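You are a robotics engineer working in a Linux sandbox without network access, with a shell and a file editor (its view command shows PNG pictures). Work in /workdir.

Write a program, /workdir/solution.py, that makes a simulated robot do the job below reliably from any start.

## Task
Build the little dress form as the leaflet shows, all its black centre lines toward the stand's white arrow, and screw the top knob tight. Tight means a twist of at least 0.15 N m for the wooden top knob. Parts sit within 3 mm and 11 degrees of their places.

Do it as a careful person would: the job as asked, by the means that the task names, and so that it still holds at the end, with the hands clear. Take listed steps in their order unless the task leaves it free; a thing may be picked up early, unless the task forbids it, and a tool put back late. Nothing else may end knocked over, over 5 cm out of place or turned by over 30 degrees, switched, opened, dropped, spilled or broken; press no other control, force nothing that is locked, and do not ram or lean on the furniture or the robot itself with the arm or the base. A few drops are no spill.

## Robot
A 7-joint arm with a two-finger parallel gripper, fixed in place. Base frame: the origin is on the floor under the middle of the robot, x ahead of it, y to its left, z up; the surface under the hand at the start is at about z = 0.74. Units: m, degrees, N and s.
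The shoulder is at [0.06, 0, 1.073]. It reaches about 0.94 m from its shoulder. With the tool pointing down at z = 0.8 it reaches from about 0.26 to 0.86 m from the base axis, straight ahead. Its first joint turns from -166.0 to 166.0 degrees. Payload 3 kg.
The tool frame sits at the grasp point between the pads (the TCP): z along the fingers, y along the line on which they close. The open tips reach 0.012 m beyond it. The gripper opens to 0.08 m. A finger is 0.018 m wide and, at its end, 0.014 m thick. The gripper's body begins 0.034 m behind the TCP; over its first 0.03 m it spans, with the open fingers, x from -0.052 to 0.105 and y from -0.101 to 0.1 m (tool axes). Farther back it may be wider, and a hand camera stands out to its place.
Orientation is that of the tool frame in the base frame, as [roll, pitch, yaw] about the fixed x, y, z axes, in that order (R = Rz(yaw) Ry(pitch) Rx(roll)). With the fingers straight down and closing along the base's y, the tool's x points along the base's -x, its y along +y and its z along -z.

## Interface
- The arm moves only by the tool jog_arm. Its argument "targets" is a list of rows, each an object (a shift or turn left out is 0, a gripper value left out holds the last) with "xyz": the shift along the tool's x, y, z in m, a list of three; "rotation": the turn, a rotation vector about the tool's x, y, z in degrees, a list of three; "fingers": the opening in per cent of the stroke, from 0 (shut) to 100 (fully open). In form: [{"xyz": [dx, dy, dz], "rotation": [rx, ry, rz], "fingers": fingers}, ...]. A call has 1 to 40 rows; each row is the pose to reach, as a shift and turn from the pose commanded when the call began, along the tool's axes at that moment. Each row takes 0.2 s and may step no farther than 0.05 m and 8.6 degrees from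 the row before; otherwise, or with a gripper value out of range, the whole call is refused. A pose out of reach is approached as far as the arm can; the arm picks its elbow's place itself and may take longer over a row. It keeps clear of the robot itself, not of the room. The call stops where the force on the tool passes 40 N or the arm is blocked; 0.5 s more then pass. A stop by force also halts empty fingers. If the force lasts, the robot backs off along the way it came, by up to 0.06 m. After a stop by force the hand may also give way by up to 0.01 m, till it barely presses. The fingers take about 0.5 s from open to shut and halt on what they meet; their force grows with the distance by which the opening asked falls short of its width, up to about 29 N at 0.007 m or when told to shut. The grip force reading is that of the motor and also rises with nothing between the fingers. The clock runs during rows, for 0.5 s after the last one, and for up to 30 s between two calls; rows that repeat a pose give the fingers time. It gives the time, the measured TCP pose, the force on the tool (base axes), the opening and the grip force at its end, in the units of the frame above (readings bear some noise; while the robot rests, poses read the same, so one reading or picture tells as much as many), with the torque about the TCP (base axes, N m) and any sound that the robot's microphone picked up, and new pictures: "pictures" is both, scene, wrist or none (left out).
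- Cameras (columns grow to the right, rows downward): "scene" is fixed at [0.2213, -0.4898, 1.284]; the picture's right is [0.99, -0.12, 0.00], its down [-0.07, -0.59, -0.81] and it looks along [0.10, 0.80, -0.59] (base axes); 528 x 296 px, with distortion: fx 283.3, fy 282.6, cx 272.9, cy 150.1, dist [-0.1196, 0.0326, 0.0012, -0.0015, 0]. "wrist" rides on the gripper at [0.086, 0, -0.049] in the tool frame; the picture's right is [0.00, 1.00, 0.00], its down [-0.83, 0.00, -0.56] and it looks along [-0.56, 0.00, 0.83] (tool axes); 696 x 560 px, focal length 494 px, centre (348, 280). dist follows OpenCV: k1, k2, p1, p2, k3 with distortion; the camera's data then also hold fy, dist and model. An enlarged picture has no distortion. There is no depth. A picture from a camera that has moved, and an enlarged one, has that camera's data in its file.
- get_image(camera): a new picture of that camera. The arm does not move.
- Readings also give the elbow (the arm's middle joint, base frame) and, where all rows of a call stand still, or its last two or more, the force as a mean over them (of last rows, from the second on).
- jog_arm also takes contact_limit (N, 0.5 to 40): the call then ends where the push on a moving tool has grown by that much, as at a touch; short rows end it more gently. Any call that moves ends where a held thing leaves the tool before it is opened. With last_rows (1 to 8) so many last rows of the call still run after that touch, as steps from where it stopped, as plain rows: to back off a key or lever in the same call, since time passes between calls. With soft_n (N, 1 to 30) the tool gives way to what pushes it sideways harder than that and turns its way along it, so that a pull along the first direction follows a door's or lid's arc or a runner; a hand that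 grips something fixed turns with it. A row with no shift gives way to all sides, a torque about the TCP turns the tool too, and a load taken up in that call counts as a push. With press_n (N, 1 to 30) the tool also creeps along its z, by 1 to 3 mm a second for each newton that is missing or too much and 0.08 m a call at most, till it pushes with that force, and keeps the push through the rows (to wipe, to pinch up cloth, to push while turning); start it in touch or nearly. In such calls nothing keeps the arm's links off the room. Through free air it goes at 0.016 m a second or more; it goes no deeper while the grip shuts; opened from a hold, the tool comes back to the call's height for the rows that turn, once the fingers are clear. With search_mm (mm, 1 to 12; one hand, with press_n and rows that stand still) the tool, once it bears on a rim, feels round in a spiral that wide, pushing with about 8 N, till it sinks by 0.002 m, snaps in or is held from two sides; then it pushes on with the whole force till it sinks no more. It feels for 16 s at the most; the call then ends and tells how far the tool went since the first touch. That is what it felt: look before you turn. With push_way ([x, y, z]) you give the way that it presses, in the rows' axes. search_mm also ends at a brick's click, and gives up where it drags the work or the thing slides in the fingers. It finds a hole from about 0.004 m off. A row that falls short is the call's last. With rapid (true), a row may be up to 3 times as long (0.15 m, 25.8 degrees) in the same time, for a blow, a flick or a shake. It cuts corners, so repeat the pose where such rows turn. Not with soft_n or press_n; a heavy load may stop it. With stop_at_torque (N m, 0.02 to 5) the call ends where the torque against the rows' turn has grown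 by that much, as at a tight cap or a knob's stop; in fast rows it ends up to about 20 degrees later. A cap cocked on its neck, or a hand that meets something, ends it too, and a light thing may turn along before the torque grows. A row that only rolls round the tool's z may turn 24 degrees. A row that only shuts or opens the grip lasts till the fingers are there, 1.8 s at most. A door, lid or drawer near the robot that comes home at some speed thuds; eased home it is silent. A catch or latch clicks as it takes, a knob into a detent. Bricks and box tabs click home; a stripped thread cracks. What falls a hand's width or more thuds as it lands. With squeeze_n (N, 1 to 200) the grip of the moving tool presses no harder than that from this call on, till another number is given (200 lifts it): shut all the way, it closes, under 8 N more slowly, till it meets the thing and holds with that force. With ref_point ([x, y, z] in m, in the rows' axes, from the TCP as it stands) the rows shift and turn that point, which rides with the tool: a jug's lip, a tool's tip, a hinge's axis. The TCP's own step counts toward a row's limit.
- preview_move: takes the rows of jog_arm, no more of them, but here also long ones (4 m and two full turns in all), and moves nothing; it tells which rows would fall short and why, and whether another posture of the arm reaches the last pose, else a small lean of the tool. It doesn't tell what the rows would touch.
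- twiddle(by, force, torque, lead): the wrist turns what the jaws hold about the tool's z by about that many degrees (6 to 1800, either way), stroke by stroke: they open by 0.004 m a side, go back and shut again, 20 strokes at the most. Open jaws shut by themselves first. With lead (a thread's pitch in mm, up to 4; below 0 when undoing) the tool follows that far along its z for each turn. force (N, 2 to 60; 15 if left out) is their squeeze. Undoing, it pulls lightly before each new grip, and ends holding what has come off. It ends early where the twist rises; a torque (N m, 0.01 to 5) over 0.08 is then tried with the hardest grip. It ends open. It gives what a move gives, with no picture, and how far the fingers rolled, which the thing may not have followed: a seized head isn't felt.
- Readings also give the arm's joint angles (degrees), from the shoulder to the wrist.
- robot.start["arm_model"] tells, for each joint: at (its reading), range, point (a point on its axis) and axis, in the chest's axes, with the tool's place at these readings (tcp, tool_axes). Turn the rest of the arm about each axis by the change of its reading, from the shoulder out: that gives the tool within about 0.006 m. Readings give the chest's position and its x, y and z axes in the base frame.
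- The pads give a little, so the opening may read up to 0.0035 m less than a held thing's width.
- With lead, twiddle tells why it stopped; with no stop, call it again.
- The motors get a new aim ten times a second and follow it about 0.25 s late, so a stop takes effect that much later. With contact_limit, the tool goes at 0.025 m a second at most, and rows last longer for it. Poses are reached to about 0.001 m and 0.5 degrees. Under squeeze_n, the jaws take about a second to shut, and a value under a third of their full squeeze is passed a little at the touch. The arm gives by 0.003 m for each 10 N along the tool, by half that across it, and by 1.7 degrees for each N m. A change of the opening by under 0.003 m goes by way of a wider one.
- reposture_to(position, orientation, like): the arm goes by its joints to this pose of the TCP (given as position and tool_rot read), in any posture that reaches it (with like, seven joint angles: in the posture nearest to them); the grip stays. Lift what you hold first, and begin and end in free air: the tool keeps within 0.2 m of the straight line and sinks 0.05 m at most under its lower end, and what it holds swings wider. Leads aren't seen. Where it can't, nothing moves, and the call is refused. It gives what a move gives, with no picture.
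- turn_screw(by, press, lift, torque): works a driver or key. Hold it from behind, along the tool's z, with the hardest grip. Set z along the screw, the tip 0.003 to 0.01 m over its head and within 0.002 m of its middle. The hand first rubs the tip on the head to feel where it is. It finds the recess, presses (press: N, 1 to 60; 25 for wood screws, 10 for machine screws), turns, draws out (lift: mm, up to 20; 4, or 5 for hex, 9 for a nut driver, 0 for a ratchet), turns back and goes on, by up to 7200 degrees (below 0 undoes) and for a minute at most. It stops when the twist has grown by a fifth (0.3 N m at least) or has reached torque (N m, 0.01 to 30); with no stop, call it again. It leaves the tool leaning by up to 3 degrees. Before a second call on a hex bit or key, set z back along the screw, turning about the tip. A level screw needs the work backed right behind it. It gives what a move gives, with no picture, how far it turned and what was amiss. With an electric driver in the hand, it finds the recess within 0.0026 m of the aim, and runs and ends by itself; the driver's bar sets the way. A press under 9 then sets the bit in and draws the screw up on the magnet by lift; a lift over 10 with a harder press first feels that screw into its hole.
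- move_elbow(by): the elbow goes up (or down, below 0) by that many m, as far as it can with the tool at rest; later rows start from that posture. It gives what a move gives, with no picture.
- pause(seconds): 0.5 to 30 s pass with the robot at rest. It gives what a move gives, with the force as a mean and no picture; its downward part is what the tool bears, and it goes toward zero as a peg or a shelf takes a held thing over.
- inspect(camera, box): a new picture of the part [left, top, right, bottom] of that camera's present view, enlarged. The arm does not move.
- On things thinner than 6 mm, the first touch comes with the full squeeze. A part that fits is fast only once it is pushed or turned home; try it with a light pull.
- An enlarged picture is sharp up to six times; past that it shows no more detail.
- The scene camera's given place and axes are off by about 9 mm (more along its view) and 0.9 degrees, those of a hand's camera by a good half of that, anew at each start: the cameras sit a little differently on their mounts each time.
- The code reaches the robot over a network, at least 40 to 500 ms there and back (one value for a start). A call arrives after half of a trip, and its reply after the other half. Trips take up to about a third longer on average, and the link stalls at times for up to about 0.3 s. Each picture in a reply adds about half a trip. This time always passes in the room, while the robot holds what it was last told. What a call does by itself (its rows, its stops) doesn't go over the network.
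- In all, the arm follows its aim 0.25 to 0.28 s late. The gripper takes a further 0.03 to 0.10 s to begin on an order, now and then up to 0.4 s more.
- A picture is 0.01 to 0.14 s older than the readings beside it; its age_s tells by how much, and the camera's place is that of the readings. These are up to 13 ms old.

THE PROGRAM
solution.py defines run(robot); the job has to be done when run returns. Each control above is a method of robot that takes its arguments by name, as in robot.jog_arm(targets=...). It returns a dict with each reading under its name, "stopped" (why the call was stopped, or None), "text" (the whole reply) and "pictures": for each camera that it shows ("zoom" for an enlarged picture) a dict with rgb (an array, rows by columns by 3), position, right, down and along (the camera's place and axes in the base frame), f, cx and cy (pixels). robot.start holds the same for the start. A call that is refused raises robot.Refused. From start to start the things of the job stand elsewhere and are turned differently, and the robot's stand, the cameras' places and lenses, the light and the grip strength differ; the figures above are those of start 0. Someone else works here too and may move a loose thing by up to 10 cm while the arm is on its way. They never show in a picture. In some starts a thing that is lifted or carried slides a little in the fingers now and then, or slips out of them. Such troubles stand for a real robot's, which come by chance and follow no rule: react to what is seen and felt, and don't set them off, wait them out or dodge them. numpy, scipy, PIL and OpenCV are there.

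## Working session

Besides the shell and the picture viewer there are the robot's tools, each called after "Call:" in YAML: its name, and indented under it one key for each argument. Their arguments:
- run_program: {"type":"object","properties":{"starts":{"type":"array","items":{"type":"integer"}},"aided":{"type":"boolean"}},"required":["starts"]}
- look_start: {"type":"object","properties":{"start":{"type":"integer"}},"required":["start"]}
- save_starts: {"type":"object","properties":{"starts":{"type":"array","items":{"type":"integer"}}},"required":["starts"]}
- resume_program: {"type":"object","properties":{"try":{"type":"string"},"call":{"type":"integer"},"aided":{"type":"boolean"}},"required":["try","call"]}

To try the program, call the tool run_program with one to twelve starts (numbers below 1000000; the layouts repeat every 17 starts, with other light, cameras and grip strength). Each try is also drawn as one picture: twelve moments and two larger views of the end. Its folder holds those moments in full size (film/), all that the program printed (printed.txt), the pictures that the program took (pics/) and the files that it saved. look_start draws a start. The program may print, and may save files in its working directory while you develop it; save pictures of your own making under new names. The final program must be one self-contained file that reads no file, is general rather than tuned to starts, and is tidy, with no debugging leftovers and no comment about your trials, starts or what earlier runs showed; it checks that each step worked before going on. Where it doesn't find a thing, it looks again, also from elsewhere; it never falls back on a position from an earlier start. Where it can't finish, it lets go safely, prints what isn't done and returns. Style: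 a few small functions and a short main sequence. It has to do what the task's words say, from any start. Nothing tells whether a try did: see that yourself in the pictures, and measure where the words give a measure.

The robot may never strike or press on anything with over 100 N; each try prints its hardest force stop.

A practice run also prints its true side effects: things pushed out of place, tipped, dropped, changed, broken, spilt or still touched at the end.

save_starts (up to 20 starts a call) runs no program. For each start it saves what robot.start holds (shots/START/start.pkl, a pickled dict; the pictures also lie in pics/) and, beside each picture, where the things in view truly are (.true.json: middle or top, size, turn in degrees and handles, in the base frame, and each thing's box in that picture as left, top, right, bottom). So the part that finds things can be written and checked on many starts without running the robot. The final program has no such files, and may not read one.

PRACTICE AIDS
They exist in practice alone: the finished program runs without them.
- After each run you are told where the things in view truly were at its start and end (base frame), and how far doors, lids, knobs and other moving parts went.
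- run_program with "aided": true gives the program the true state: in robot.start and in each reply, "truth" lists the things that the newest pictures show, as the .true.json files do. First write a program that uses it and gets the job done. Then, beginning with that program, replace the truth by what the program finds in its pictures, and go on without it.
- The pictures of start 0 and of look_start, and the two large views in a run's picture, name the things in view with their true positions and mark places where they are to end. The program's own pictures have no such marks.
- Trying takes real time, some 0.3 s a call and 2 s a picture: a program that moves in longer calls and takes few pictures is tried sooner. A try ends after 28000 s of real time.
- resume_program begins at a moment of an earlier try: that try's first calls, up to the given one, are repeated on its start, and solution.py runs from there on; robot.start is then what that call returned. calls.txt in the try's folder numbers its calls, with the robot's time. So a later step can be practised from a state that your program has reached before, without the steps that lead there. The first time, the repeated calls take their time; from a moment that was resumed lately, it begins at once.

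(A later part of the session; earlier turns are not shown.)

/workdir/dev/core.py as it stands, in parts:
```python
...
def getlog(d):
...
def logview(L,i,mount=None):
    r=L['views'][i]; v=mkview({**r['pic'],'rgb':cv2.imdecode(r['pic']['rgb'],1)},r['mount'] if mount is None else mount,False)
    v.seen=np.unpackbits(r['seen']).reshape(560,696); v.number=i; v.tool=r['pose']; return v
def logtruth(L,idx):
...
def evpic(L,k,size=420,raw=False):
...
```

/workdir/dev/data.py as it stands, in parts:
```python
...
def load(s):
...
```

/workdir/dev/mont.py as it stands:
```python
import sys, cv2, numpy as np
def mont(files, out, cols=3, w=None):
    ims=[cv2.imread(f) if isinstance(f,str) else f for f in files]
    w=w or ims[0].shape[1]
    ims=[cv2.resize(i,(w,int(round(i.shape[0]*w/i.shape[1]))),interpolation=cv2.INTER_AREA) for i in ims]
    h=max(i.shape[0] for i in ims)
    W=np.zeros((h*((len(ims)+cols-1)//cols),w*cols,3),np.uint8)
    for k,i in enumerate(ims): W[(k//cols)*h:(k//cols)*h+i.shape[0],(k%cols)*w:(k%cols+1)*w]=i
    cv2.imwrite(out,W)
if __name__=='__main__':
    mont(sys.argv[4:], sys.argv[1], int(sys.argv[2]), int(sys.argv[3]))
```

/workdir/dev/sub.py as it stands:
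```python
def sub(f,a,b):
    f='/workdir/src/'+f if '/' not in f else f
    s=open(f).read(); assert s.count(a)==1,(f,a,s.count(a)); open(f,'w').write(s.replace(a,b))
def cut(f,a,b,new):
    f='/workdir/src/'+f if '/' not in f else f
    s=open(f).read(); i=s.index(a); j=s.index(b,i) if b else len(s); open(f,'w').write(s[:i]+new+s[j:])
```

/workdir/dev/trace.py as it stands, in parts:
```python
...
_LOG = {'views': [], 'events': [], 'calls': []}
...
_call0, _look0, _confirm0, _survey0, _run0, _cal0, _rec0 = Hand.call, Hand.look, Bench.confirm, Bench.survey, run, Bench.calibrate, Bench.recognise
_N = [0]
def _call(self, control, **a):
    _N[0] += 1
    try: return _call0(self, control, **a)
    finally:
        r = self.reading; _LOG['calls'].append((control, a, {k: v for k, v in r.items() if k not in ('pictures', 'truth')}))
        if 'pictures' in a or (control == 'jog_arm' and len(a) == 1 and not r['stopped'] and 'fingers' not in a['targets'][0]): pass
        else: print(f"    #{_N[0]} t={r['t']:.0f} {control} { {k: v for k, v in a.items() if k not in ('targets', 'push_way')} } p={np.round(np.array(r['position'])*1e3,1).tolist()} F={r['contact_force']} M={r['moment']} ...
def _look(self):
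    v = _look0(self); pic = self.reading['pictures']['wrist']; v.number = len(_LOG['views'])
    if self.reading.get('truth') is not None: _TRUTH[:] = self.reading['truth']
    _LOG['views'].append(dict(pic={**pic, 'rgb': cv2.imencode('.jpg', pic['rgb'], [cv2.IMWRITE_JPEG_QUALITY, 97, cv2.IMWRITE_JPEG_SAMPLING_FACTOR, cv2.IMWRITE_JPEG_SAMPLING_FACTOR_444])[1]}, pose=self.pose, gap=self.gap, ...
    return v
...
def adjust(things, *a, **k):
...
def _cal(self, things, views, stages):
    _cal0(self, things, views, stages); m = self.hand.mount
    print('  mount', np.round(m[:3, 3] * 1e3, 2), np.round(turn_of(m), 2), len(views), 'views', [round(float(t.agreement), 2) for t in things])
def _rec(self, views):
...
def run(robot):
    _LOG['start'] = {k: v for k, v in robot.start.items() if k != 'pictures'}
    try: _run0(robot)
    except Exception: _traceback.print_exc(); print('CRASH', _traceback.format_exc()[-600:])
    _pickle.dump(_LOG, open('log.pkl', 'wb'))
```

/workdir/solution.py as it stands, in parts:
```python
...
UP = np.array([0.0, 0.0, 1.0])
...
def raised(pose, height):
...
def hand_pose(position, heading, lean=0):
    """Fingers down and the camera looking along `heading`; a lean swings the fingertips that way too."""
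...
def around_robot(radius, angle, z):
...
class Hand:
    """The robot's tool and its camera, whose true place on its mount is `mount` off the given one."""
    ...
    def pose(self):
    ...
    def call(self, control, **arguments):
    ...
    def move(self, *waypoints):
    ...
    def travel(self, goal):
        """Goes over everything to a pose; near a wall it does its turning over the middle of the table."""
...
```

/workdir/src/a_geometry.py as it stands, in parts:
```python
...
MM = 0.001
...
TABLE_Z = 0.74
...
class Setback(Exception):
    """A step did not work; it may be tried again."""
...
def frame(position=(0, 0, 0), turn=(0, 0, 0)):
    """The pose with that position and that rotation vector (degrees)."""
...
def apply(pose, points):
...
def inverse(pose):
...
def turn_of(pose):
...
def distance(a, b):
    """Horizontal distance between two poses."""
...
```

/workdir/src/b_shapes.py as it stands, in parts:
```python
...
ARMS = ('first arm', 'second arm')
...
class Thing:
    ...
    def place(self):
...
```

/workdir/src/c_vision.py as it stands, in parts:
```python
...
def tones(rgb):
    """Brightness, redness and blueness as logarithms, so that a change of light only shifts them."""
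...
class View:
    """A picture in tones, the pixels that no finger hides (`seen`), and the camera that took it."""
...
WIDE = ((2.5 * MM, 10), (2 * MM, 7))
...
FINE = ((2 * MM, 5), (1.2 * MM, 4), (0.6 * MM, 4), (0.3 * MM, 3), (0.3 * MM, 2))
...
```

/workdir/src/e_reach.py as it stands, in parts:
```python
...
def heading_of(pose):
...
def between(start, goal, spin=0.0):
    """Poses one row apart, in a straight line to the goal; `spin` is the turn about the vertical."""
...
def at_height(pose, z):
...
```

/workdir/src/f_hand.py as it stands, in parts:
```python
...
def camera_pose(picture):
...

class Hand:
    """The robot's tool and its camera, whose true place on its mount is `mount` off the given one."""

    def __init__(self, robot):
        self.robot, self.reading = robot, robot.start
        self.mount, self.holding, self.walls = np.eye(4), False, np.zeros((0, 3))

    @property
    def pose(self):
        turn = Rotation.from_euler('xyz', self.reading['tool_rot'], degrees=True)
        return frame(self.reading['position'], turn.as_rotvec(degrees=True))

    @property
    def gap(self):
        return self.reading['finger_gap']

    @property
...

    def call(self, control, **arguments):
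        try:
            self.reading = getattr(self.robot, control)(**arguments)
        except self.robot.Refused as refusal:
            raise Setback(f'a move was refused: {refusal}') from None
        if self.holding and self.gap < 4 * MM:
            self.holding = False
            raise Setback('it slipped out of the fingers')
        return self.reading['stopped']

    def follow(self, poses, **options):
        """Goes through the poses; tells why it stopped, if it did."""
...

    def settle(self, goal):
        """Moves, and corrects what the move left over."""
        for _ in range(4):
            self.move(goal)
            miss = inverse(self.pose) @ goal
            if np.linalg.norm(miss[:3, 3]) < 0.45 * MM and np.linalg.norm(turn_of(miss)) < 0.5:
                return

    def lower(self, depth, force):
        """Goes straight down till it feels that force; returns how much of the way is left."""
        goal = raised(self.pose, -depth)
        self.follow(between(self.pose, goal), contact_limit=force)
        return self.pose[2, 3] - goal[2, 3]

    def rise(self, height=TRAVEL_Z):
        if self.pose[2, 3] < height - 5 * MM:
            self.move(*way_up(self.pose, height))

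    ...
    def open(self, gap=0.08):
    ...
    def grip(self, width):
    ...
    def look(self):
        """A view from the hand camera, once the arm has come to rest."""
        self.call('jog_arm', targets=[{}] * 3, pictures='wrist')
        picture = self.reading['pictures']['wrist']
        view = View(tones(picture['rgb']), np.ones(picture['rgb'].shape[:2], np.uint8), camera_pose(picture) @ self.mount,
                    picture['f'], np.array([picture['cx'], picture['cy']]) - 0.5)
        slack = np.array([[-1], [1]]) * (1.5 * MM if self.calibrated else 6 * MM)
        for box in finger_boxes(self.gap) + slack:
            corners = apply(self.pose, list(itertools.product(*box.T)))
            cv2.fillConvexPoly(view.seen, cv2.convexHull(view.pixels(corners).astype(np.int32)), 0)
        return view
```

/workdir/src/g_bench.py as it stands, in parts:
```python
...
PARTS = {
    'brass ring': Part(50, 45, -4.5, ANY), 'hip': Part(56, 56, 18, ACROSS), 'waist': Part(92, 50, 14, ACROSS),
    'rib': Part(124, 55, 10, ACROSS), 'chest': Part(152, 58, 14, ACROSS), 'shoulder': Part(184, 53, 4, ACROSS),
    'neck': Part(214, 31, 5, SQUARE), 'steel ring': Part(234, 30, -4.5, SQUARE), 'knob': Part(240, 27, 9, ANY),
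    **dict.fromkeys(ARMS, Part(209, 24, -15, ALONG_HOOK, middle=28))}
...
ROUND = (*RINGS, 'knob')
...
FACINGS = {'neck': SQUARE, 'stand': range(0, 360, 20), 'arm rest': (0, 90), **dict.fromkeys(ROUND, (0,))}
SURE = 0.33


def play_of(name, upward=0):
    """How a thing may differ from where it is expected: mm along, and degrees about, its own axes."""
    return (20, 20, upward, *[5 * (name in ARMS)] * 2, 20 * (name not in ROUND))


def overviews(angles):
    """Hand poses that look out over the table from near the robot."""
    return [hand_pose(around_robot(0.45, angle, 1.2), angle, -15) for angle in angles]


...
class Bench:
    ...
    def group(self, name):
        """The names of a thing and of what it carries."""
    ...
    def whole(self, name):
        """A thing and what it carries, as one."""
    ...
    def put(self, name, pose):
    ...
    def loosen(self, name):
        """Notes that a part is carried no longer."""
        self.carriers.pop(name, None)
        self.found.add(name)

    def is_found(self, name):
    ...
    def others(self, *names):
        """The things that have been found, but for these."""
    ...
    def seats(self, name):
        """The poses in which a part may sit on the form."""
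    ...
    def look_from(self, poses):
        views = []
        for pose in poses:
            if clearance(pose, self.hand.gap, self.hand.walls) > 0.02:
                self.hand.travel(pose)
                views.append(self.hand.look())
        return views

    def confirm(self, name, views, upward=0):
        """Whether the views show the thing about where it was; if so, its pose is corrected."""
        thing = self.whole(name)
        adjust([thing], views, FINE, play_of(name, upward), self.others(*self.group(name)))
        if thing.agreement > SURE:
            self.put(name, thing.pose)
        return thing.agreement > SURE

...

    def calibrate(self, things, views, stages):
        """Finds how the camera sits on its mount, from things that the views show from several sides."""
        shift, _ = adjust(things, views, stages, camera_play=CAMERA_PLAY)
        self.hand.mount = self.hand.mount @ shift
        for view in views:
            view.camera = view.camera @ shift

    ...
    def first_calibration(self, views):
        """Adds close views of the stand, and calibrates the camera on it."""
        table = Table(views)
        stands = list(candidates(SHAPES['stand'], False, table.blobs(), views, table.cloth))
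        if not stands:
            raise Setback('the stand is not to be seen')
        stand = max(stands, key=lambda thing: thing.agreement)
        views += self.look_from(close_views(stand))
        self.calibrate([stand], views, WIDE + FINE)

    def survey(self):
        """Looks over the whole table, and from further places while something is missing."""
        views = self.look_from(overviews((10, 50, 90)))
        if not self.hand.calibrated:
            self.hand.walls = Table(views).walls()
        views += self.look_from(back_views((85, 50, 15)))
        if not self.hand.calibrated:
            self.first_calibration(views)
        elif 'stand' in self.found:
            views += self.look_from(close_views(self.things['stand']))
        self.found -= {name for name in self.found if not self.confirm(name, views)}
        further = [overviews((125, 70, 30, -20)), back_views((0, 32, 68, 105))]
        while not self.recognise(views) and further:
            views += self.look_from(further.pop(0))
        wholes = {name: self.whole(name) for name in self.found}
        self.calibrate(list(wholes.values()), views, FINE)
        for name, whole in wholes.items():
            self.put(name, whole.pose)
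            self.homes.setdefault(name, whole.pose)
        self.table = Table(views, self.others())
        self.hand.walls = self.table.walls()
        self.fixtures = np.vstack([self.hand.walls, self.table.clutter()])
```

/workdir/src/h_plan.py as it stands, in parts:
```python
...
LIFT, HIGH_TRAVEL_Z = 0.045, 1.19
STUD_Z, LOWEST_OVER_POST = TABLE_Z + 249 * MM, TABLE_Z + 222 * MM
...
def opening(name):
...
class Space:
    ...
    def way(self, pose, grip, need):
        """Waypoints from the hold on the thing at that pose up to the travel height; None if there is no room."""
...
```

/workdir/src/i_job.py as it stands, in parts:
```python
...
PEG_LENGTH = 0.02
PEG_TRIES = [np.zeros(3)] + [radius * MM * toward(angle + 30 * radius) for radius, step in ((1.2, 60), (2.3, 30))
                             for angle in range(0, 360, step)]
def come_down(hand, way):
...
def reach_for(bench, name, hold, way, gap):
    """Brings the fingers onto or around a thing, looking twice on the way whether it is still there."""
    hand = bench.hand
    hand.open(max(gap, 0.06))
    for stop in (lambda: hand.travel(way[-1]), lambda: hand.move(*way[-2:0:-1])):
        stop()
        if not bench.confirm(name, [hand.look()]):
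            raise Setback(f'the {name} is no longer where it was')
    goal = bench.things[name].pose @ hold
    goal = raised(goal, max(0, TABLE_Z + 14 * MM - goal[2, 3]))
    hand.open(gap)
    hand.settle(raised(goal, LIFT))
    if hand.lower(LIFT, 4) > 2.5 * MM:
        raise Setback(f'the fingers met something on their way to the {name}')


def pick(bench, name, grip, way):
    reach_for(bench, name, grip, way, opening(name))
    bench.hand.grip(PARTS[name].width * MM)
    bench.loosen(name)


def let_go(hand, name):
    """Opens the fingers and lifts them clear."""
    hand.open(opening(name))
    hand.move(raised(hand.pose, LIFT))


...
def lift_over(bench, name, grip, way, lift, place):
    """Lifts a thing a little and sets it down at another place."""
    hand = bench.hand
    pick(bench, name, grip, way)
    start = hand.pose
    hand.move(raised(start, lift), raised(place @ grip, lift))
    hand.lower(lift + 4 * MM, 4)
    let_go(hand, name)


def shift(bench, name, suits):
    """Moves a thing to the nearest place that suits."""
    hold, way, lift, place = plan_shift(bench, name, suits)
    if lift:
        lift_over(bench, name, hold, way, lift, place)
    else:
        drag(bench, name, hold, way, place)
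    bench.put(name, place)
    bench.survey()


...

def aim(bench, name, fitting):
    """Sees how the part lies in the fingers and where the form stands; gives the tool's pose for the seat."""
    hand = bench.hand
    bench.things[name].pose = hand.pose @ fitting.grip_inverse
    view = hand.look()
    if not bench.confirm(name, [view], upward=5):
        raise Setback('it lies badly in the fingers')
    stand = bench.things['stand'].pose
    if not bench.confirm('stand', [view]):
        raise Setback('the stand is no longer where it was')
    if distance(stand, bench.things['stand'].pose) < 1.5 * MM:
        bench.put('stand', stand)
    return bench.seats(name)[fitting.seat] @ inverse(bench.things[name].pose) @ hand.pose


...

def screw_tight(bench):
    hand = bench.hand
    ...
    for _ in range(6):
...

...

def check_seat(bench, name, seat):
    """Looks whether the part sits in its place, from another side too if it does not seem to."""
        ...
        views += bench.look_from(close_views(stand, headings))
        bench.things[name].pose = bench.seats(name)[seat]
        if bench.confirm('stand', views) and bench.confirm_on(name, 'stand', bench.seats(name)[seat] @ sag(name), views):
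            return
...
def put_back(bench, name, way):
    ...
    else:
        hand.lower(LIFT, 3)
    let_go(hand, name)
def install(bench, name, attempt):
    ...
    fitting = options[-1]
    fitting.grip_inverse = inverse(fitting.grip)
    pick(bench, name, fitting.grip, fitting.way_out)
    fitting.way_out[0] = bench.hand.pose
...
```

```bash
cd /workdir && cat > dev/t.py <<'E'
exec(open('dev/core.py').read())
np.set_printoptions(suppress=True,linewidth=200)
def P(r): return frame(r['position'],Rotation.from_euler('xyz',r['tool_rot'],degrees=True).as_rotvec(degrees=True))
L=getlog('016_start55'); prev=L['start']
for n,(c,a,r) in enumerate(L['calls'],1):
    if c=='jog_arm' and (296<n<314 or 232<n<238 or 265<n<271):
        row=a['targets'][-1]; A=P(prev); want=A[:3,:3]@row.get('xyz',[0,0,0])*1e3; rot=A[:3,:3]@row.get('rotation',[0,0,0])
        print(n,len(a['targets']),'cmd',want.round(1),rot.round(1),'got',((np.array(r['position'])-prev['position'])*1e3).round(1),turn_of(P(r)@inverse(A)).round(1),'dq',np.round(np.array(r['joint angles'])-prev['joint angles'],1))
    prev=r
for v in L['views'][:14]:
    m=inverse(v['pose'])@camera_pose(v['pic']); print((m[:3,3]*1e3).round(2),turn_of(m).round(2),v['pic'].keys() if v is L['views'][0] else '')
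E
python3 dev/t.py
```

```text
233 1 cmd [-2.5  2.5  0.2] [-0.1  0.3  0.1] got [-2.9  2.2  0.4] [-0.1  0.5 -0.1] dq [ 0.1  0.1  0.4 -0.3  0.5  0.6 -0.2]
234 1 cmd [ 0.4  0.3 -0.2] [ 0.  -0.2  0.2] got [-0.1 -0.2 -0.1] [ 0.  -0.4  0.6] dq [ 0.2 -0.1 -0.2  0.3 -0.5 -0.5  0.1]
235 1 cmd [ 0.5  0.5 -0.1] [-0.   0.2 -0.4] got [ 0.9  1.3 -1.3] [-0.1  0.1 -0.7] dq [ 0.1  0.4 -0.2 -0.5  0.2  0.2  0.4]
236 1 cmd [-0.4 -0.8  1.2] [0.  0.1 0.3] got [-1.1 -0.4  2. ] [ 0.  0. -0.] dq [ 0.  -0.4  0.2  0.3  0.1  0.1  0. ]
237 2 cmd [  0.   0. -45.] [ 0. -0. -0.] got [ -0.4   0.1 -45.6] [ 0.  0. -0.] dq [ 2.8  6.3 -3.6 -1.9 -2.8 -4.5  2.1]
266 1 cmd [-3.8  0.2 -2.3] [ 0.1  0.2 -0. ] got [-4.2  1.1 -4.3] [ 0. -0. -0.] dq [ 0.5  0.4 -0.1  0.2 -0.1 -0.6  0.6]
267 1 cmd [ 0.4 -0.9  2. ] [ 0.1  0.2 -0. ] got [ 0.7 -1.2  2.9] [ 0.1 -0.   0. ] dq [-0.2 -0.5  0.1  0.3  0.1  0.2 -0.2]
268 1 cmd [-0.3  0.3 -0.9] [-0.   0.2 -0. ] got [-1.3  0.7 -1.3] [-0.3  0.5 -0. ] dq [-0.2  0.2  0.3 -0.3  0.3  0.5 -0.2]
269 1 cmd [ 1.  -0.4  0.4] [ 0.2 -0.3 -0. ] got [1.1 0.3 0. ] [ 0.5 -0.3 -0. ] dq [-0.2  0.   0.1  0.2  0.  -0.8 -0.2]
270 2 cmd [  0.   0. -45.] [ 0. -0.  0.] got [ -0.5  -0.4 -43.9] [-0.1  0.  -0. ] dq [ 0.7  6.2 -1.  -1.7 -1.2 -4.3  0.9]
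297 3 cmd [0. 0. 0.] [0. 0. 0.] got [ 0.  -0.1  0.1] [ 0. -0. -0.] dq [ 0.  -0.1  0.   0.   0.   0.   0. ]
298 2 cmd [0. 0. 0.] [0. 0. 0.] got [0. 0. 0.] [ 0. -0. -0.] dq [0. 0. 0. 0. 0. 0. 0.]
299 1 cmd [-2.5  1.3 -1. ] [-0.  -0.1  0. ] got [-1.5  1.8  0. ] [ 0. -0. -0.] dq [ 0.2  0.   0.1  0.  -0.1  0.   0.3]
300 1 cmd [-1.  -0.5 -1. ] [-0.  -0.1  0. ] got [-0.9 -0.1 -0.9] [ 0. -0. -0.] dq [ 0.   0.1  0.   0.2  0.1 -0.2  0.1]
301 1 cmd [-0.1 -0.4 -0.1] [-0.  -0.1  0. ] got [-0.1  0.   0.1] [ 0.2 -0.5 -0. ] dq [ 0.2 -0.1 -0.1  0.3 -0.2 -0.7  0.2]
302 1 cmd [-0.  -0.4 -0.2] [-0.2  0.4  0. ] got [-0.1  0.  -0.2] [-0.2  0.5  0. ] dq [-0.3  0.1  0.2 -0.3  0.1  0.7 -0.2]
303 2 cmd [  0.   0. -45.] [ 0.  0. -0.] got [  0.6   0.2 -48.4] [ 0. -0. -0.] dq [-1.1  7.5  1.8 -2.1  3.4 -5.3 -2.6]
304 1 cmd [0. 0. 0.] [0. 0. 0.] got [-0.1  0.   0.1] [ 0. -0. -0.] dq [ 0.   0.   0.   0.   0.  -0.1  0. ]
305 13 cmd [ -0.1  -0.9 317.3] [-0.  -0.1  0. ] got [  0.5  -2.9 319.1] [-0.3 -0.3  0. ] dq [  1.  -37.   -2.7  -7.  -14.6  43.4  10.5]
306 20 cmd [-171.2  110.2   -1.1] [   0.2   -0.2 -148.9] got [-173.7  113.9   -1.5] [   0.    -0.2 -148.7] dq [  3.1  -3.1  19.9   3.5   3.9  -0.7 169.5]
307 13 cmd [-122.7   25.6   -0.3] [ -0.2  -0.1 -97.1] got [-122.3   24.8    0.7] [ -0.1  -0.1 -96.7] dq [ -1.1  -4.   15.1   2.9   4.4   0.2 108.1]
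308 2 cmd [ -0.4   0.8 -51. ] [-0.1  0.1 -0.4] got [  0.    1.8 -49.5] [-0.  -0.  -0.5] dq [-0.6  3.9  1.4  3.9 -1.1 -7.7  1.5]
309 3 cmd [0. 0. 0.] [0. 0. 0.] got [-0.3 -0.2  0.1] [-0.  0.  0.] dq [0.  0.  0.  0.1 0.  0.1 0. ]
310 1 cmd [ -2.9  -0.1 -13.4] [-0.   0.1  0.1] got [ -4.1   0.7 -13.8] [-0.  0.  0.] dq [ 0.1  1.1  0.6  1.  -0.3 -2.2  0.8]
311 1 cmd [ 1.2 -0.8  0.4] [-0.   0.1  0.1] got [ 1.8 -1.9 -1.2] [-0.2  0.5  0. ] dq [-0.1  0.  -0.3  0.1  0.5  0.2 -0.7]
312 1 cmd [-0.6  1.1  1.6] [ 0.1 -0.4  0.1] got [-0.5  1.2  1.4] [ 0.2 -0.5 -0. ] dq [ 0.  -0.1  0.2  0.  -0.5 -0.2  0.5]
313 1 cmd [ 0.   0.  -7.8] [-0. -0.  0.] got [ 0.1  0.2 -6.3] [-0.1  0.  -0. ] dq [-0.1  0.6  0.2  0.4 -0.3 -1.   0.2]
[ 86.07   0.93 -48.87] [-26.78 -26.78  87.02] dict_keys(['position', 'right', 'down', 'along', 'f', 'cx', 'cy', 'age_s', 'rgb'])
[ 86.02   0.89 -49.05] [-26.8  -26.77  87.06] 
[ 85.05   0.52 -48.99] [-26.75 -26.82  86.98] 
[ 86.54  -0.57 -48.95] [-26.77 -26.81  87.04] 
[ 85.97  -0.71 -49.17] [-26.8  -26.77  87.07] 
[ 86.91   0.66 -49.13] [-26.77 -26.77  87.08] 
[ 85.41   0.14 -49.24] [-26.84 -26.75  87.01] 
[ 86.16  -0.56 -48.76] [-26.84 -26.8   87.04] 
[ 86.64   0.43 -49.05] [-26.79 -26.83  87.07] 
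[ 86.59   0.32 -49.3 ] [-26.8  -26.83  87.08] 
[ 86.6    0.59 -49.3 ] [-26.81 -26.77  87.  ] 
[ 86.9    0.31 -48.96] [-26.79 -26.85  86.97] 
[ 86.17  -1.19 -49.26] [-26.88 -26.77  87.02] 
[ 86.    -0.85 -49.05] [-26.82 -26.77  87.01] 
```

```bash
cd /workdir && cat > dev/z_fine.py <<'E'

def run(robot):
    import pickle
    hand = Hand(robot); rng = np.random.default_rng(1); out = []
    def step(d, mode):
        R = hand.pose[:3, :3].T; row = {'xyz': (R @ d).tolist()}
        if mode == 'one': hand.call('jog_arm', targets=[row])
        if mode == 'half': hand.call('jog_arm', targets=[{'xyz': (R @ d * .6).tolist()}])
        if mode == 'slow': hand.call('jog_arm', targets=[row], contact_limit=3)
        if mode == 'stair': hand.call('jog_arm', targets=[row], contact_limit=3)
        if mode == 'hop': hand.call('jog_arm', targets=[{'xyz': (R @ (d + .004 * UP)).tolist()}] * 2 + [{'xyz': (R @ (d + .002 * UP)).tolist()}, row])
    for r, a, h in ((.35, 30, 10), (.55, 60, 150), (.72, 40, 0), (.5, 20, -60)):
        base = hand_pose(around_robot(r, a, 1.06), h)
        for rep in range(2):
            for mode in ('one', 'half', 'slow', 'stair', 'hop'):
                hand.travel(raised(frame(rng.normal(0, .01, 3)) @ base, .04)); goal = frame(rng.normal(0, .003, 3)) @ base; hand.move(goal); errs = []
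                for k in range(7):
                    errs.append(np.r_[(hand.pose[:3, 3] - goal[:3, 3]) * 1e3, turn_of(hand.pose @ inverse(goal))])
                    if mode == 'stair': goal = raised(goal, -.003)
                    if k < 6: step(goal[:3, 3] - hand.pose[:3, 3], mode)
                out.append((mode, r, np.array(errs)))
    pickle.dump(out, open('fine.pkl', 'wb'))
E
cat $(ls src/*.py | grep -v z_run) dev/z_fine.py > solution.py
```

```text
(no output)
```

Call:
run_program:
  starts: [51,55]
  aided: true

```text
start 51: the program ran to its end; ended at 330 s after 360 calls; force stops 0; side effects: none; picture: runs/017_start51/film.png
truly, at the start (base frame, m): form stand middle [0.352, 0.226, 0.864], turned 20.0 degrees; brass seat ring middle [0.578, 0.187, 0.751], turned 129.0 degrees; hip section middle [0.341, 0.42, 0.758], turned -126.0 degrees; waist section middle [0.496, 0.074, 0.756], turned 51.0 degrees; rib section middle [0.197, 0.374, 0.754], turned -42.0 degrees; chest section middle [0.674, -0.053, 0.756], turned -64.0 degrees; shoulder section middle [0.495, 0.336, 0.755], turned 92.0 degrees; neck section middle [0.437, 0.451, 0.75], turned -36.0 degrees; steel neck ring middle [0.623, 0.133, 0.751], turned 129.0 degrees; padded arm middle [0.732, 0.202, 0.835], turned -48.0 degrees; padded arm middle [0.691, 0.248, 0.835], turned 132.0 degrees; wooden top knob middle [0.205, 0.529, 0.755], turned 86.0 degrees; ring rest middle [0.599, 0.162, 0.744], turned -51.0 degrees; arm rest middle [0.711, 0.225, 0.82], turned -48.0 degrees
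truly, at the end (base frame, m): form stand middle [0.352, 0.226, 0.864], turned 20.0 degrees; brass seat ring middle [0.578, 0.187, 0.751], turned 129.0 degrees; hip section middle [0.341, 0.42, 0.758], turned -126.0 degrees; waist section middle [0.496, 0.074, 0.756], turned 51.0 degrees; rib section middle [0.197, 0.374, 0.754], turned -42.0 degrees; chest section middle [0.674, -0.053, 0.756], turned -64.0 degrees; shoulder section middle [0.495, 0.336, 0.755], turned 92.0 degrees; neck section middle [0.437, 0.451, 0.75], turned -36.0 degrees; steel neck ring middle [0.623, 0.133, 0.751], turned 129.0 degrees; padded arm middle [0.732, 0.202, 0.835], turned -48.0 degrees; padded arm middle [0.691, 0.248, 0.835], turned 132.0 degrees; wooden top knob middle [0.205, 0.529, 0.755], turned 86.0 degrees; arm rest middle [0.711, 0.225, 0.82], turned -48.0 degrees; ring rest middle [0.599, 0.162, 0.744], turned -51.0 degrees

start 55: the program ran to its end; ended at 451 s after 360 calls; force stops 0; side effects: none; picture: runs/017_start55/film.png
truly, at the start (base frame, m): form stand middle [0.154, 0.466, 0.864], turned 35.0 degrees; brass seat ring middle [0.354, 0.445, 0.751], turned 158.0 degrees; hip section middle [-0.033, 0.511, 0.758], turned -135.0 degrees; waist section middle [0.554, 0.315, 0.756], turned 180.0 degrees; rib section middle [-0.161, 0.527, 0.754], turned -118.0 degrees; chest section middle [0.6, 0.422, 0.756], turned 66.0 degrees; shoulder section middle [0.299, 0.669, 0.755], turned 48.0 degrees; neck section middle [0.01, 0.402, 0.75], turned 45.0 degrees; steel neck ring middle [0.419, 0.418, 0.751], turned 158.0 degrees; padded arm middle [0.498, 0.57, 0.835], turned -6.0 degrees; padded arm middle [0.436, 0.576, 0.835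], turned 174.0 degrees; wooden top knob middle [0.449, 0.328, 0.755], turned 49.0 degrees; dress form leaflet middle [-0.023, 0.719, 0.873], turned 1.0 degrees
truly, at the end (base frame, m): form stand middle [0.154, 0.466, 0.864], turned 35.0 degrees; brass seat ring middle [0.354, 0.445, 0.751], turned 158.0 degrees; hip section middle [-0.033, 0.511, 0.758], turned -135.0 degrees; waist section middle [0.554, 0.315, 0.756], turned 180.0 degrees; rib section middle [-0.161, 0.527, 0.754], turned -118.0 degrees; chest section middle [0.6, 0.422, 0.756], turned 66.0 degrees; shoulder section middle [0.299, 0.669, 0.755], turned 48.0 degrees; neck section middle [0.01, 0.402, 0.75], turned 45.0 degrees; steel neck ring middle [0.419, 0.418, 0.751], turned 158.0 degrees; padded arm middle [0.498, 0.57, 0.835], turned -6.0 degrees; padded arm middle [0.436, 0.576, 0.835], turned 174.0 degrees; wooden top knob middle [0.449, 0.328, 0.755], turned 49.0 degrees; ring rest middle [0.384, 0.433, 0.744], turned -22.0 degrees
```

```bash
cd /workdir; cat > dev/t.py <<'E'
import pickle,glob,numpy as np
np.set_printoptions(suppress=True,linewidth=200,precision=2)
R=[x for f in sorted(glob.glob('runs/017*/fine.pkl')) for x in pickle.load(open(f,'rb'))]
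for m in ('one','half','slow','stair','hop'):
    E=np.array([e for k,r,e in R if k==m]); l=np.linalg.norm(E[:,:,:2],axis=2)
    print(m,'lat rms',np.sqrt((l**2).mean(0)),'z',E[:,:,2].std(0),'best<.35',(np.minimum.accumulate(l,1)<.35).mean(0),'rot',E[:,-1,3:].std(0))
for k,r,e in R[:10]: print(k,r,' '.join(str(x[:3].round(1)) for x in e))
E
python3 dev/t.py
```

```text
one lat rms [1.27 0.77 0.68 0.67 0.66 0.56 0.6 ] z [0.82 0.63 0.47 0.45 0.47 0.39 0.4 ] best<.35 [0.   0.12 0.19 0.31 0.56 0.56 0.56] rot [0.2  0.16 0.17]
half lat rms [1.12 0.66 0.53 0.84 0.69 0.74 0.64] z [0.61 0.49 0.42 0.46 0.55 0.6  0.36] best<.35 [0.19 0.38 0.44 0.56 0.56 0.56 0.56] rot [0.18 0.23 0.14]
slow lat rms [1.32 0.6  0.58 0.69 0.57 0.71 0.72] z [0.77 0.45 0.52 0.39 0.49 0.63 0.55] best<.35 [0.19 0.38 0.5  0.62 0.62 0.69 0.75] rot [0.21 0.15 0.16]
stair lat rms [0.84 0.74 0.68 0.8  0.8  0.76 0.64] z [0.85 0.65 0.53 0.66 0.49 0.41 0.54] best<.35 [0.19 0.19 0.38 0.5  0.5  0.56 0.75] rot [0.19 0.17 0.13]
hop lat rms [1.02 0.76 0.77 0.96 0.81 0.64 0.84] z [0.88 1.2  0.63 0.29 0.64 0.57 0.56] best<.35 [0.12 0.31 0.5  0.56 0.56 0.62 0.75] rot [0.17 0.13 0.12]
one 0.35 [ 0.3 -0.4  0.4] [ 0.4 -0.2  0.9] [-0.7 -0.1 -0.2] [-0.4  0.9 -0. ] [ 0.2 -0.1 -0.1] [ 0.2 -0.1 -0.1] [-0.7 -0.1  0.1]
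half 0.35 [-1.6 -0.4  0.8] [-0.4  0.5  0.1] [-0.5  0.4 -0.1] [ 0.7  0.1 -0.1] [ 0.5 -0.7  0.1] [-0.4  0.6 -0. ] [ 0.4 -0.8 -0. ]
slow 0.35 [-1.4  1.1 -0.2] [ 0.7 -0.4 -0. ] [ 0.6 -0.4  0.1] [-0.5 -0.1  0.1] [-0.4 -0.1  0.1] [ 0.6 -0.3 -1.2] [0.1 0.3 0.4]
stair 0.35 [-0.1 -0.2  0.1] [ 0.   0.2 -0. ] [-0.1 -0.1 -0. ] [-0.3 -0.1  0.1] [ 0.4  0.  -0.6] [ 0.3 -0.1  0.5] [ 0.3  0.  -0.4]
hop 0.35 [ 0.8 -1.7 -1.3] [0.2 1.1 1. ] [-0.  -0.2 -0.3] [ 0.9 -0.3 -0.2] [-0.6  0.3  0.5] [0.5 0.2 0.1] [-0.7  0.3 -0.5]
one 0.35 [-0.9  0.4  0.5] [ 0.4  0.5 -0.4] [ 0.3 -0.5 -0.4] [ 0.3 -0.5  0.7] [-0.5  1.  -0.2] [ 0.3 -0.2 -0.4] [ 0.1 -0.6  0.6]
half 0.35 [ 0.1 -0.  -0.2] [-0.8 -0.6 -0.1] [0.8 0.2 0.4] [-0.5  0.5  0.3] [-0.5  0.5  0.3] [ 0.4 -0.9  0.3] [0.7 0.5 0.4]
slow 0.35 [-0.7  0.8 -0.6] [ 0.3 -0.6  0.7] [-0.3  0.4 -0.8] [-0.2  0.1  0.4] [ 0.   0.3 -0.5] [-0.3 -1.   0.5] [-0.2  0.1 -0.4]
stair 0.35 [ 0.3  0.  -0.6] [-0.5  0.1  0.3] [ 0.  -0.5 -0.5] [-0.3 -0.3  0.3] [-0.1  0.2 -0.2] [0.1 0.  0.2] [-0.4  0.2  0. ]
hop 0.35 [-0.   0.4  0.3] [-0.1 -0.1 -1.1] [-0.2 -0.2 -0.8] [ 0.9 -0.5  0.3] [-0.5  0.7 -0.2] [ 0.3 -0.2  0.4] [ 0.4 -0.3 -0.1]
```

```bash
cd /workdir
cat dev/fit.py; cat > dev/t.py <<'E'
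exec(open('dev/core.py').read())
np.set_printoptions(suppress=True,linewidth=200)
for d in ('016_start51','016_start55'):
    L=getlog(d); A=[];B=[]
    for v in L['views']:
        c=camera_pose(v['pic']); R=v['pose'][:3,:3]; A.append(np.c_[R,np.eye(3)]); B.append(c[:3,3]-v['pose'][:3,3])
    A=np.vstack(A);B=np.concatenate(B)*1e3; x=np.linalg.lstsq(A,B,rcond=None)[0]; print(x.round(2),(A@x-B).std())
L=getlog('016_start55'); ims=[]
for k,e in enumerate(L['events'][:76]):
    if e['kind']=='confirm' and len(e['views'])==1 and e['name']!='stand':
        z=L['views'][e['views'][0]]['pose'][2,3]
        if z<1.05 and e['name']!='brass ring' and k not in (56,): ims+=evpic(L,k,400); print(k,e['name'],end=';')
mont(ims,'m.png',4,400)
E
python3 dev/t.py
```

```text
def fitdims(build, P, data, grain=0.3*MM, rounds=3, steps=(1,.5,.25), repose=None):
    """data: list of [pose, views, around]; maximise mean agreement by coordinate search"""
    def score(P):
        sh=build(**P); a=[]
        for pose,V,around in data:
            for v in V:
                e=match_edges(Thing(sh,pose),around,v,grain,2)
                if e: a.append(e.agreement)
        return np.concatenate(a).mean()
    for st in steps:
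        if repose:
            for d in data: t=Thing(build(**P),d[0]); repose(t,d); d[0]=t.pose
        best=score(P)
        for k in P:
            for sg in (1,-1):
                moved=False
                for _ in range(5):
                    Q={**P,k:P[k]+sg*st}; s=score(Q)
                    if s>best+1e-4: P,best,moved=Q,s,True
                    else: break
                if moved: break
        print(round(best,3),P,flush=True)
    return P
[ 85.94  -0.01 -48.6    0.34  -0.46   0.41] 0.1570096871625408
[ 86.01  -0.02 -49.13  -0.46   0.72  -0.08] 0.16015574609663474
10 hip;11 hip;16 waist;17 waist;22 rib;23 rib;28 chest;29 chest;34 shoulder;44 shoulder;45 shoulder;50 neck;51 neck;64 steel ring;65 steel ring;72 knob;73 knob;
```

View /workdir/m.png

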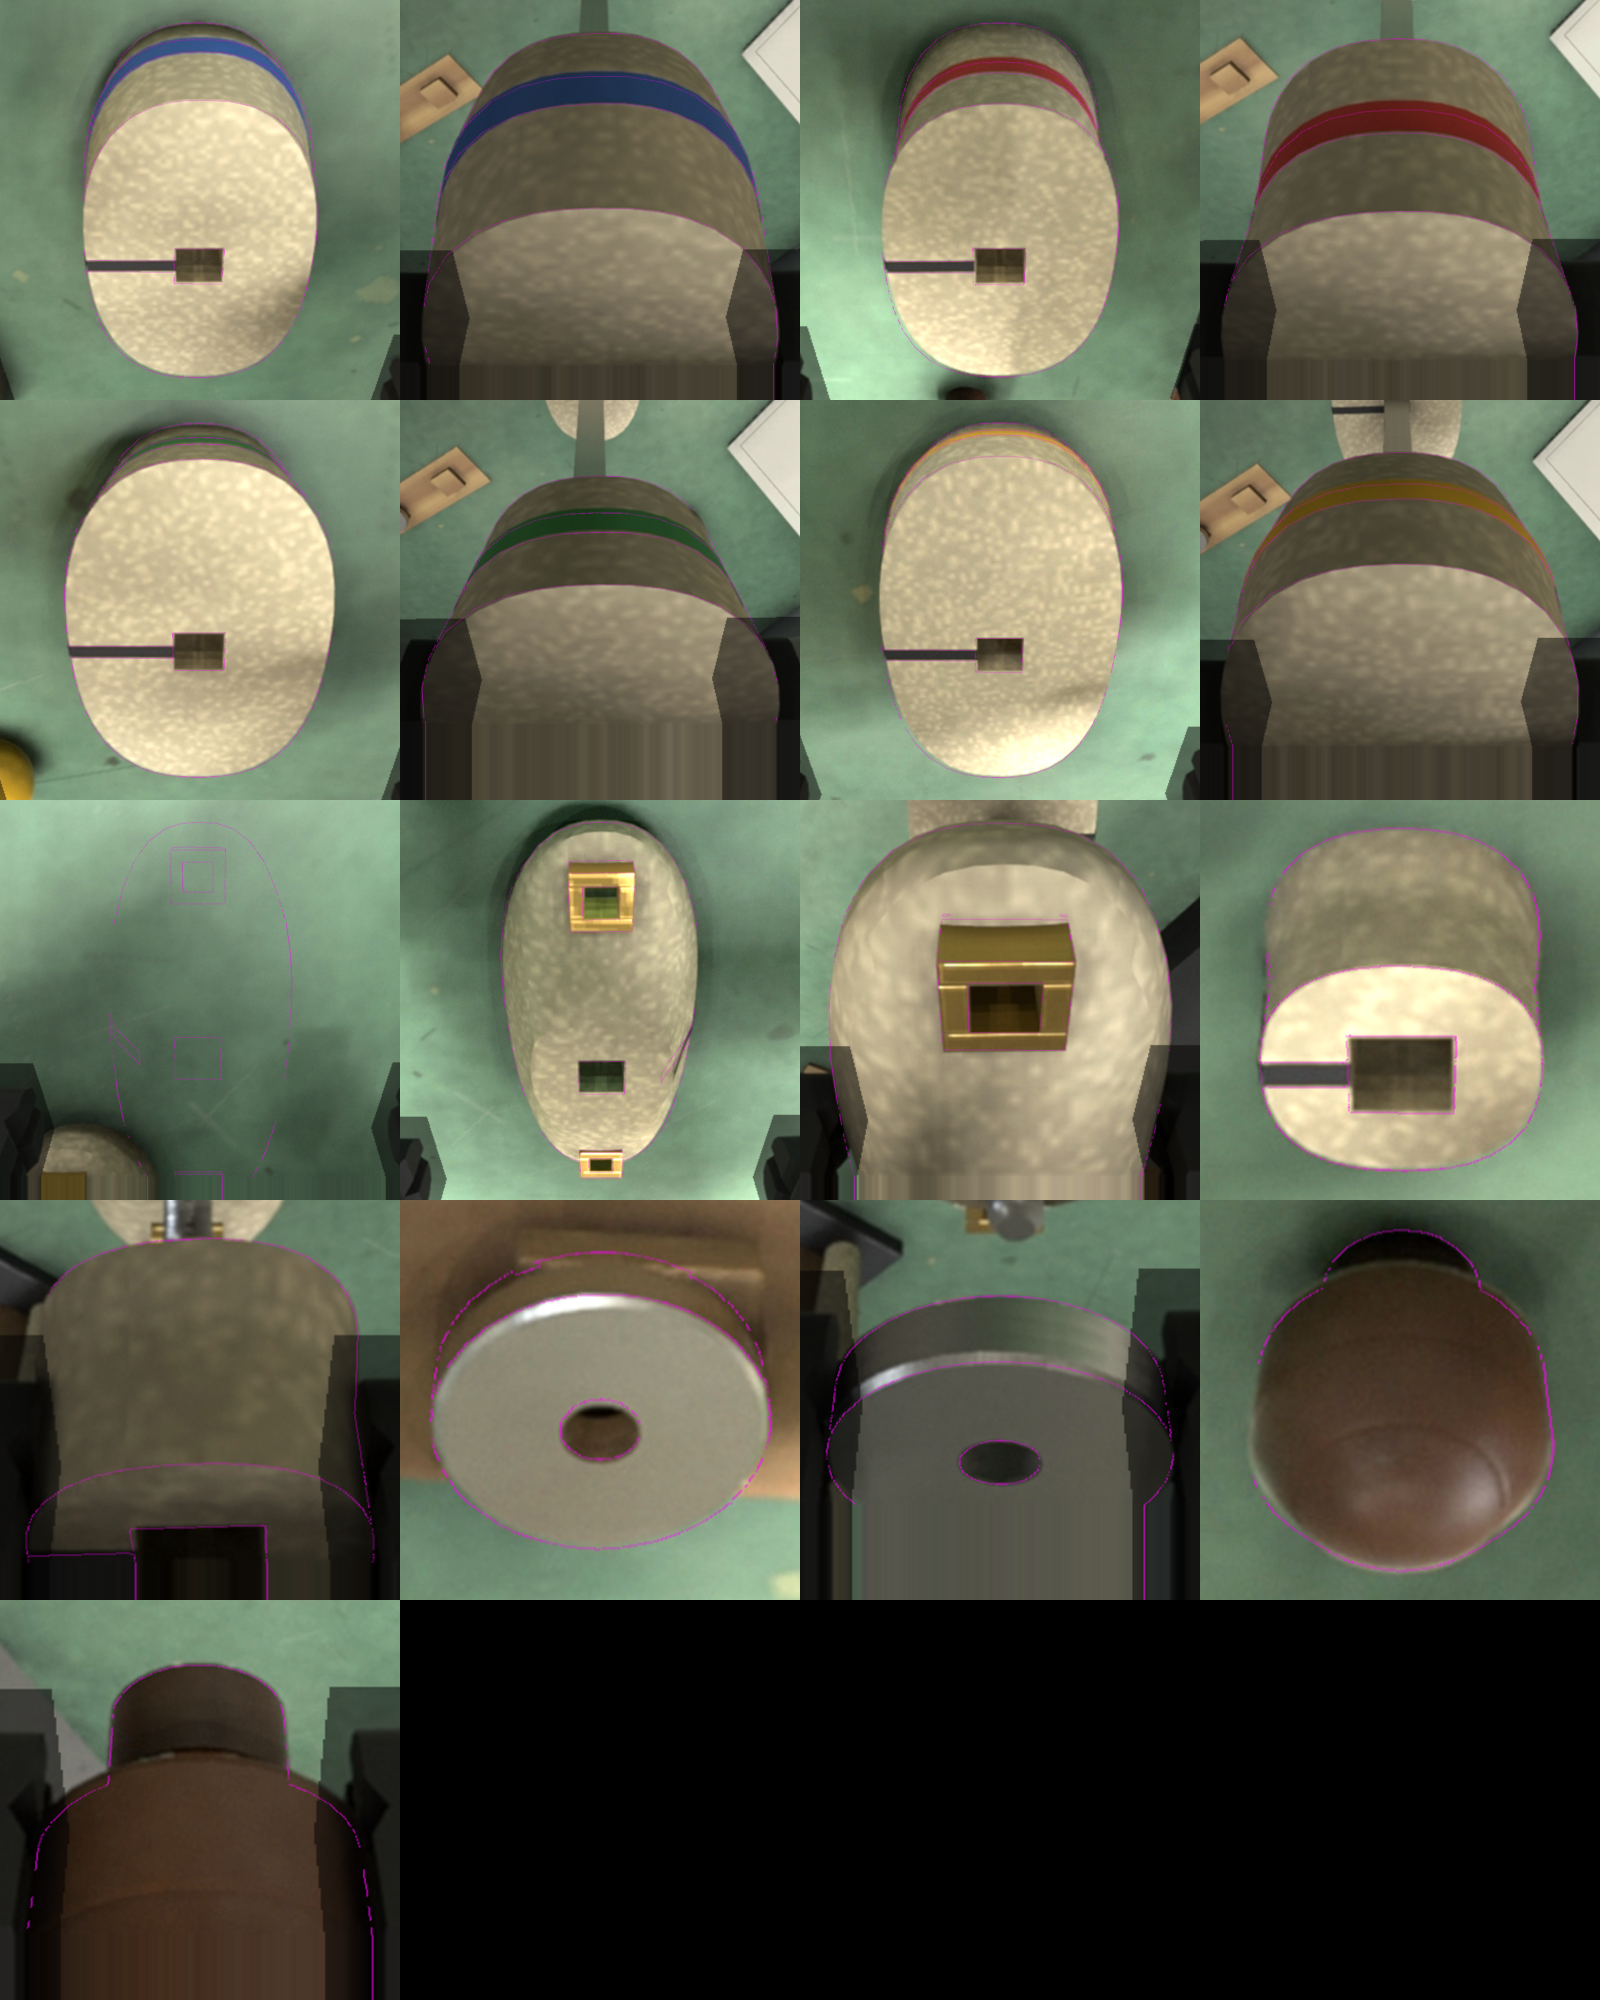

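```bash
cd /workdir && python3 - <<'E'
exec(open('dev/sub.py').read())
f='f_hand.py'
cut(f,'class Hand:','    @property\n    def pose','''class Hand:
    """The robot's tool, and its camera at the pose `mount` on it."""

    def __init__(self, robot):
        self.robot, self.reading = robot, robot.start
        self.mount, self.calibrated, self.holding, self.walls = None, False, False, np.zeros((0, 3))

''')
cut(f,'    @property\n    def calibrated','    def call','')
cut(f,'    def settle','    def rise','''    def settle(self, goal):
        """Moves, and corrects what the move left over sideways."""
        self.move(goal)
        for _ in range(5):
            if distance(self.pose, goal) > 0.5 * MM:
                self.move(frame(goal[:3, 3] - self.pose[:3, 3]) @ self.pose)

    def lower(self, z, force=3):
        """Goes straight down to that height or till it feels that force; returns how much of the way is left."""
        self.follow(between(self.pose, at_height(self.pose, z)), contact_limit=force)
        return self.pose[2, 3] - z

''')
sub(f,"""        view = View(tones(picture['rgb']), np.ones(picture['rgb'].shape[:2], np.uint8), camera_pose(picture) @ self.mount,
""","""        if self.mount is None:
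            self.mount = inverse(self.pose) @ camera_pose(picture)
        view = View(tones(picture['rgb']), np.ones(picture['rgb'].shape[:2], np.uint8), self.pose @ self.mount,
""")
f='g_bench.py'
sub(f,"SURE = 0.33","SURE, LIKELY = 0.5, 0.36")
cut(f,"def play_of","def overviews",'''def play_of(name, sideways=20, upward=0):
    """How a thing may differ from where it is expected: mm along, and degrees about, its own axes."""
    return (sideways, sideways, upward, *[5 * (name in ARMS)] * 2, 20 * (name not in ROUND))


''')
cut(f,"    def confirm(self","    def calibrate",'''    def confirm(self, name, views, play=None, pivot=None, enough=LIKELY):
        """Whether the views show the thing about where it was; if so, its pose is corrected."""
        thing = self.whole(name)
        adjust([thing], views, FINE, play or play_of(name), self.others(*self.group(name)), pivot)
        if thing.agreement > enough:
            self.put(name, thing.pose)
        return thing.agreement > enough

    def confirm_on(self, name, carrier, place, views):
        """Whether the views show the part at that place on a carrier; if so, it is noted as carried."""
        part = self.things[name]
        before, part.pose = part.pose, place
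        play = play_of(name, sideways=0, upward=5) if carrier == 'stand' else play_of(name)
        if self.confirm(name, views, play, enough=SURE):
            miss = inverse(place) @ part.pose
            if abs(miss[2, 3]) < 4 * MM and np.linalg.norm(turn_of(miss)) < 11:
                part.pose, self.carriers[name] = at_height(part.pose, place[2, 3]), carrier
                self.found.discard(name)
                return True
        part.pose = before
        return False

''')
sub(f,"""        self.calibrate([stand], views, WIDE + FINE)
""","""        self.calibrate([stand], views, WIDE + FINE)
        self.hand.calibrated = True
""")
sub(f,"self.found -= {name for name in self.found if not self.confirm(name, views)}","self.found -= {name for name in self.found if not self.confirm(name, views, enough=SURE)}")
sub(f,'''        """Notes that a part is carried no longer."""
        self.carriers.pop(name, None)
        self.found.add(name)
''','''        """Notes that a thing has left its place."""
        self.carriers.pop(name, None)
        self.found.discard(name)
''')
f='i_job.py'
sub(f,"""    if hand.lower(LIFT, 4) > 2.5 * MM:""","""    if hand.lower(goal[2, 3], 4) > 3 * MM:""")
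cut(f,"def pick(","def let_go",'''def pick(bench, name, grip, way):
    """Takes hold of a thing, which the fingers centre; gives its pose in the tool's axes."""
    reach_for(bench, name, grip, way, opening(name))
    bench.hand.grip(PARTS[name].width * MM)
    bench.loosen(name)
    held = inverse(bench.hand.pose) @ bench.things[name].pose
    return frame([0, -apply(held, grip[:3, 3])[1], 0]) @ held


''')
sub(f,"hand.lower(lift + 4 * MM, 4)","hand.lower(start[2, 3] - 2 * MM, 4)")
sub(f,"""    bench.put(name, place)
    bench.survey()""","""    bench.put(name, place)
    bench.found.add(name)
    bench.survey()""")
cut(f,"def aim(","def screw_tight",'''def aim(bench, name, held, seat):
    """Sees whether the part has slid in the fingers and where the form stands; gives the tool's pose for the seat."""
    hand, part, stand = bench.hand, bench.things[name], bench.things['stand'].pose
    view = hand.look()
    part.pose = hand.pose @ held
    bench.confirm(name, [view], (0, 0, 10, 0, 5 * (name in ARMS), 0), hand_pose(hand.pose[:3, 3], heading_of(hand.pose)))
    bench.found.add(name)
    stand_is_there = bench.confirm('stand', [view])
    bench.loosen(name)
    if not stand_is_there:
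        raise Setback('the stand is no longer where it was')
    if distance(stand, bench.things['stand'].pose) < 1.5 * MM:
        bench.put('stand', stand)
    return bench.seats(name)[seat] @ inverse(part.pose) @ hand.pose


def thread(bench, name, fitting, held):
    """Lowers a part over the stud, by feel, as far as the hand can follow it."""
    hand = bench.hand
    hand.travel(fitting.way_in[-1])
    hand.move(at_height(fitting.way_in[0], STUD_Z + 0.018 + fitting.grip[2, 3]))
    goal = aim(bench, name, held, fitting.seat)
    hand.settle(raised(goal, STUD_Z + 5 * MM - TABLE_Z - PARTS[name].seat * MM))
    lowest = max(LOWEST_OVER_POST, goal[2, 3])
    if hand.lower(lowest) > 2 * MM:
        hand.follow([hand.pose] * 3, press_n=4, search_mm=4, push_way=hand.down)
    if hand.pose[2, 3] > lowest + (8 if name == 'knob' else 4) * MM:
        raise Setback('it does not go onto the post')


''')
cut(f,"def screw_tight","def check_seat",'''def screw_tight(hand):
    hand.holding = False
    for _ in range(6):
        stopped = hand.call('twiddle', by=1800, lead=1.0, torque=0.25)
        if stopped and 'torque asked for' in stopped:
            return
        if hand.gap < 4 * MM:
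            break
    raise Setback('it does not come tight')


def peg_in(hand, goal):
    """Lowers a peg gently into its hole, trying close by where it meets the rim."""
    for offset in PEG_TRIES:
        hand.settle(raised(frame(offset) @ goal, PEG_LENGTH + 4 * MM))
        if hand.lower(goal[2, 3] + MM) < PEG_LENGTH / 3:
            return
        hand.move(at_height(hand.pose, goal[2, 3] + PEG_LENGTH + 4 * MM))
    raise Setback('its peg does not find the hole')


def hang(bench, name, fitting, held):
    come_down(bench.hand, fitting.way_in)
    peg_in(bench.hand, aim(bench, name, held, fitting.seat))


''')
sub(f,"""        bench.things[name].pose = bench.seats(name)[seat]
        if bench.confirm('stand', views) and""","""        if bench.confirm('stand', views) and""")
sub(f,"hand.lower(LIFT, 3)","hand.lower(way[0][2, 3])")
sub(f,"""    fitting.grip_inverse = inverse(fitting.grip)
    pick(bench""","""    held = pick(bench""")
sub(f,"(bench, name, fitting)\n    except","(bench, name, fitting, held)\n    except")
sub(f,"screw_tight(bench)","screw_tight(bench.hand)")
t='/workdir/dev/trace.py'
sub(t,"""m = self.hand.mount
""","""m = inverse(_M0[0]) @ self.hand.mount
""")
sub(t,"v.number = len(_LOG['views'])","v.number = len(_LOG['views']); _M0.append(self.mount)")
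sub(t,"_N = [0]","_N, _M0 = [0], []")
sub(t,"    return v\n","    _LOG['views'][-1]['tooled'] = True\n    return v\n")
sub(t,"""or (control == 'jog_arm' and len(a) == 1 and not r['stopped'] and 'fingers' not in a['targets'][0]): pass""","""or (control == 'jog_arm' and len(a) == 1 and not r['stopped'] and a['targets'][0].get('fingers') != 0): pass""")
sub(t,"""stop={r['stopped']}")""","""stop={(r['stopped'] or '').split('; the commanded')[0].replace('the force on the tool changed by as much as was asked', 'contact')}")""")
sub(t,"""    _pickle.dump(_LOG""","""    print('.' * 2500)
    _pickle.dump(_LOG""")
c='/workdir/dev/core.py'
sub(c,"    v.seen=np.unpackbits","    if r.get('tooled'): v.camera=r['pose']@(r['mount'] if mount is None else mount)\n    v.seen=np.unpackbits")
E
sed -i "s/    print('.' \* 2500)/    print(' ' * 2500)/" dev/trace.py; dev/build.sh dev; rm -rf runs/015* runs/017*
```

```text
1336 solution.py
```

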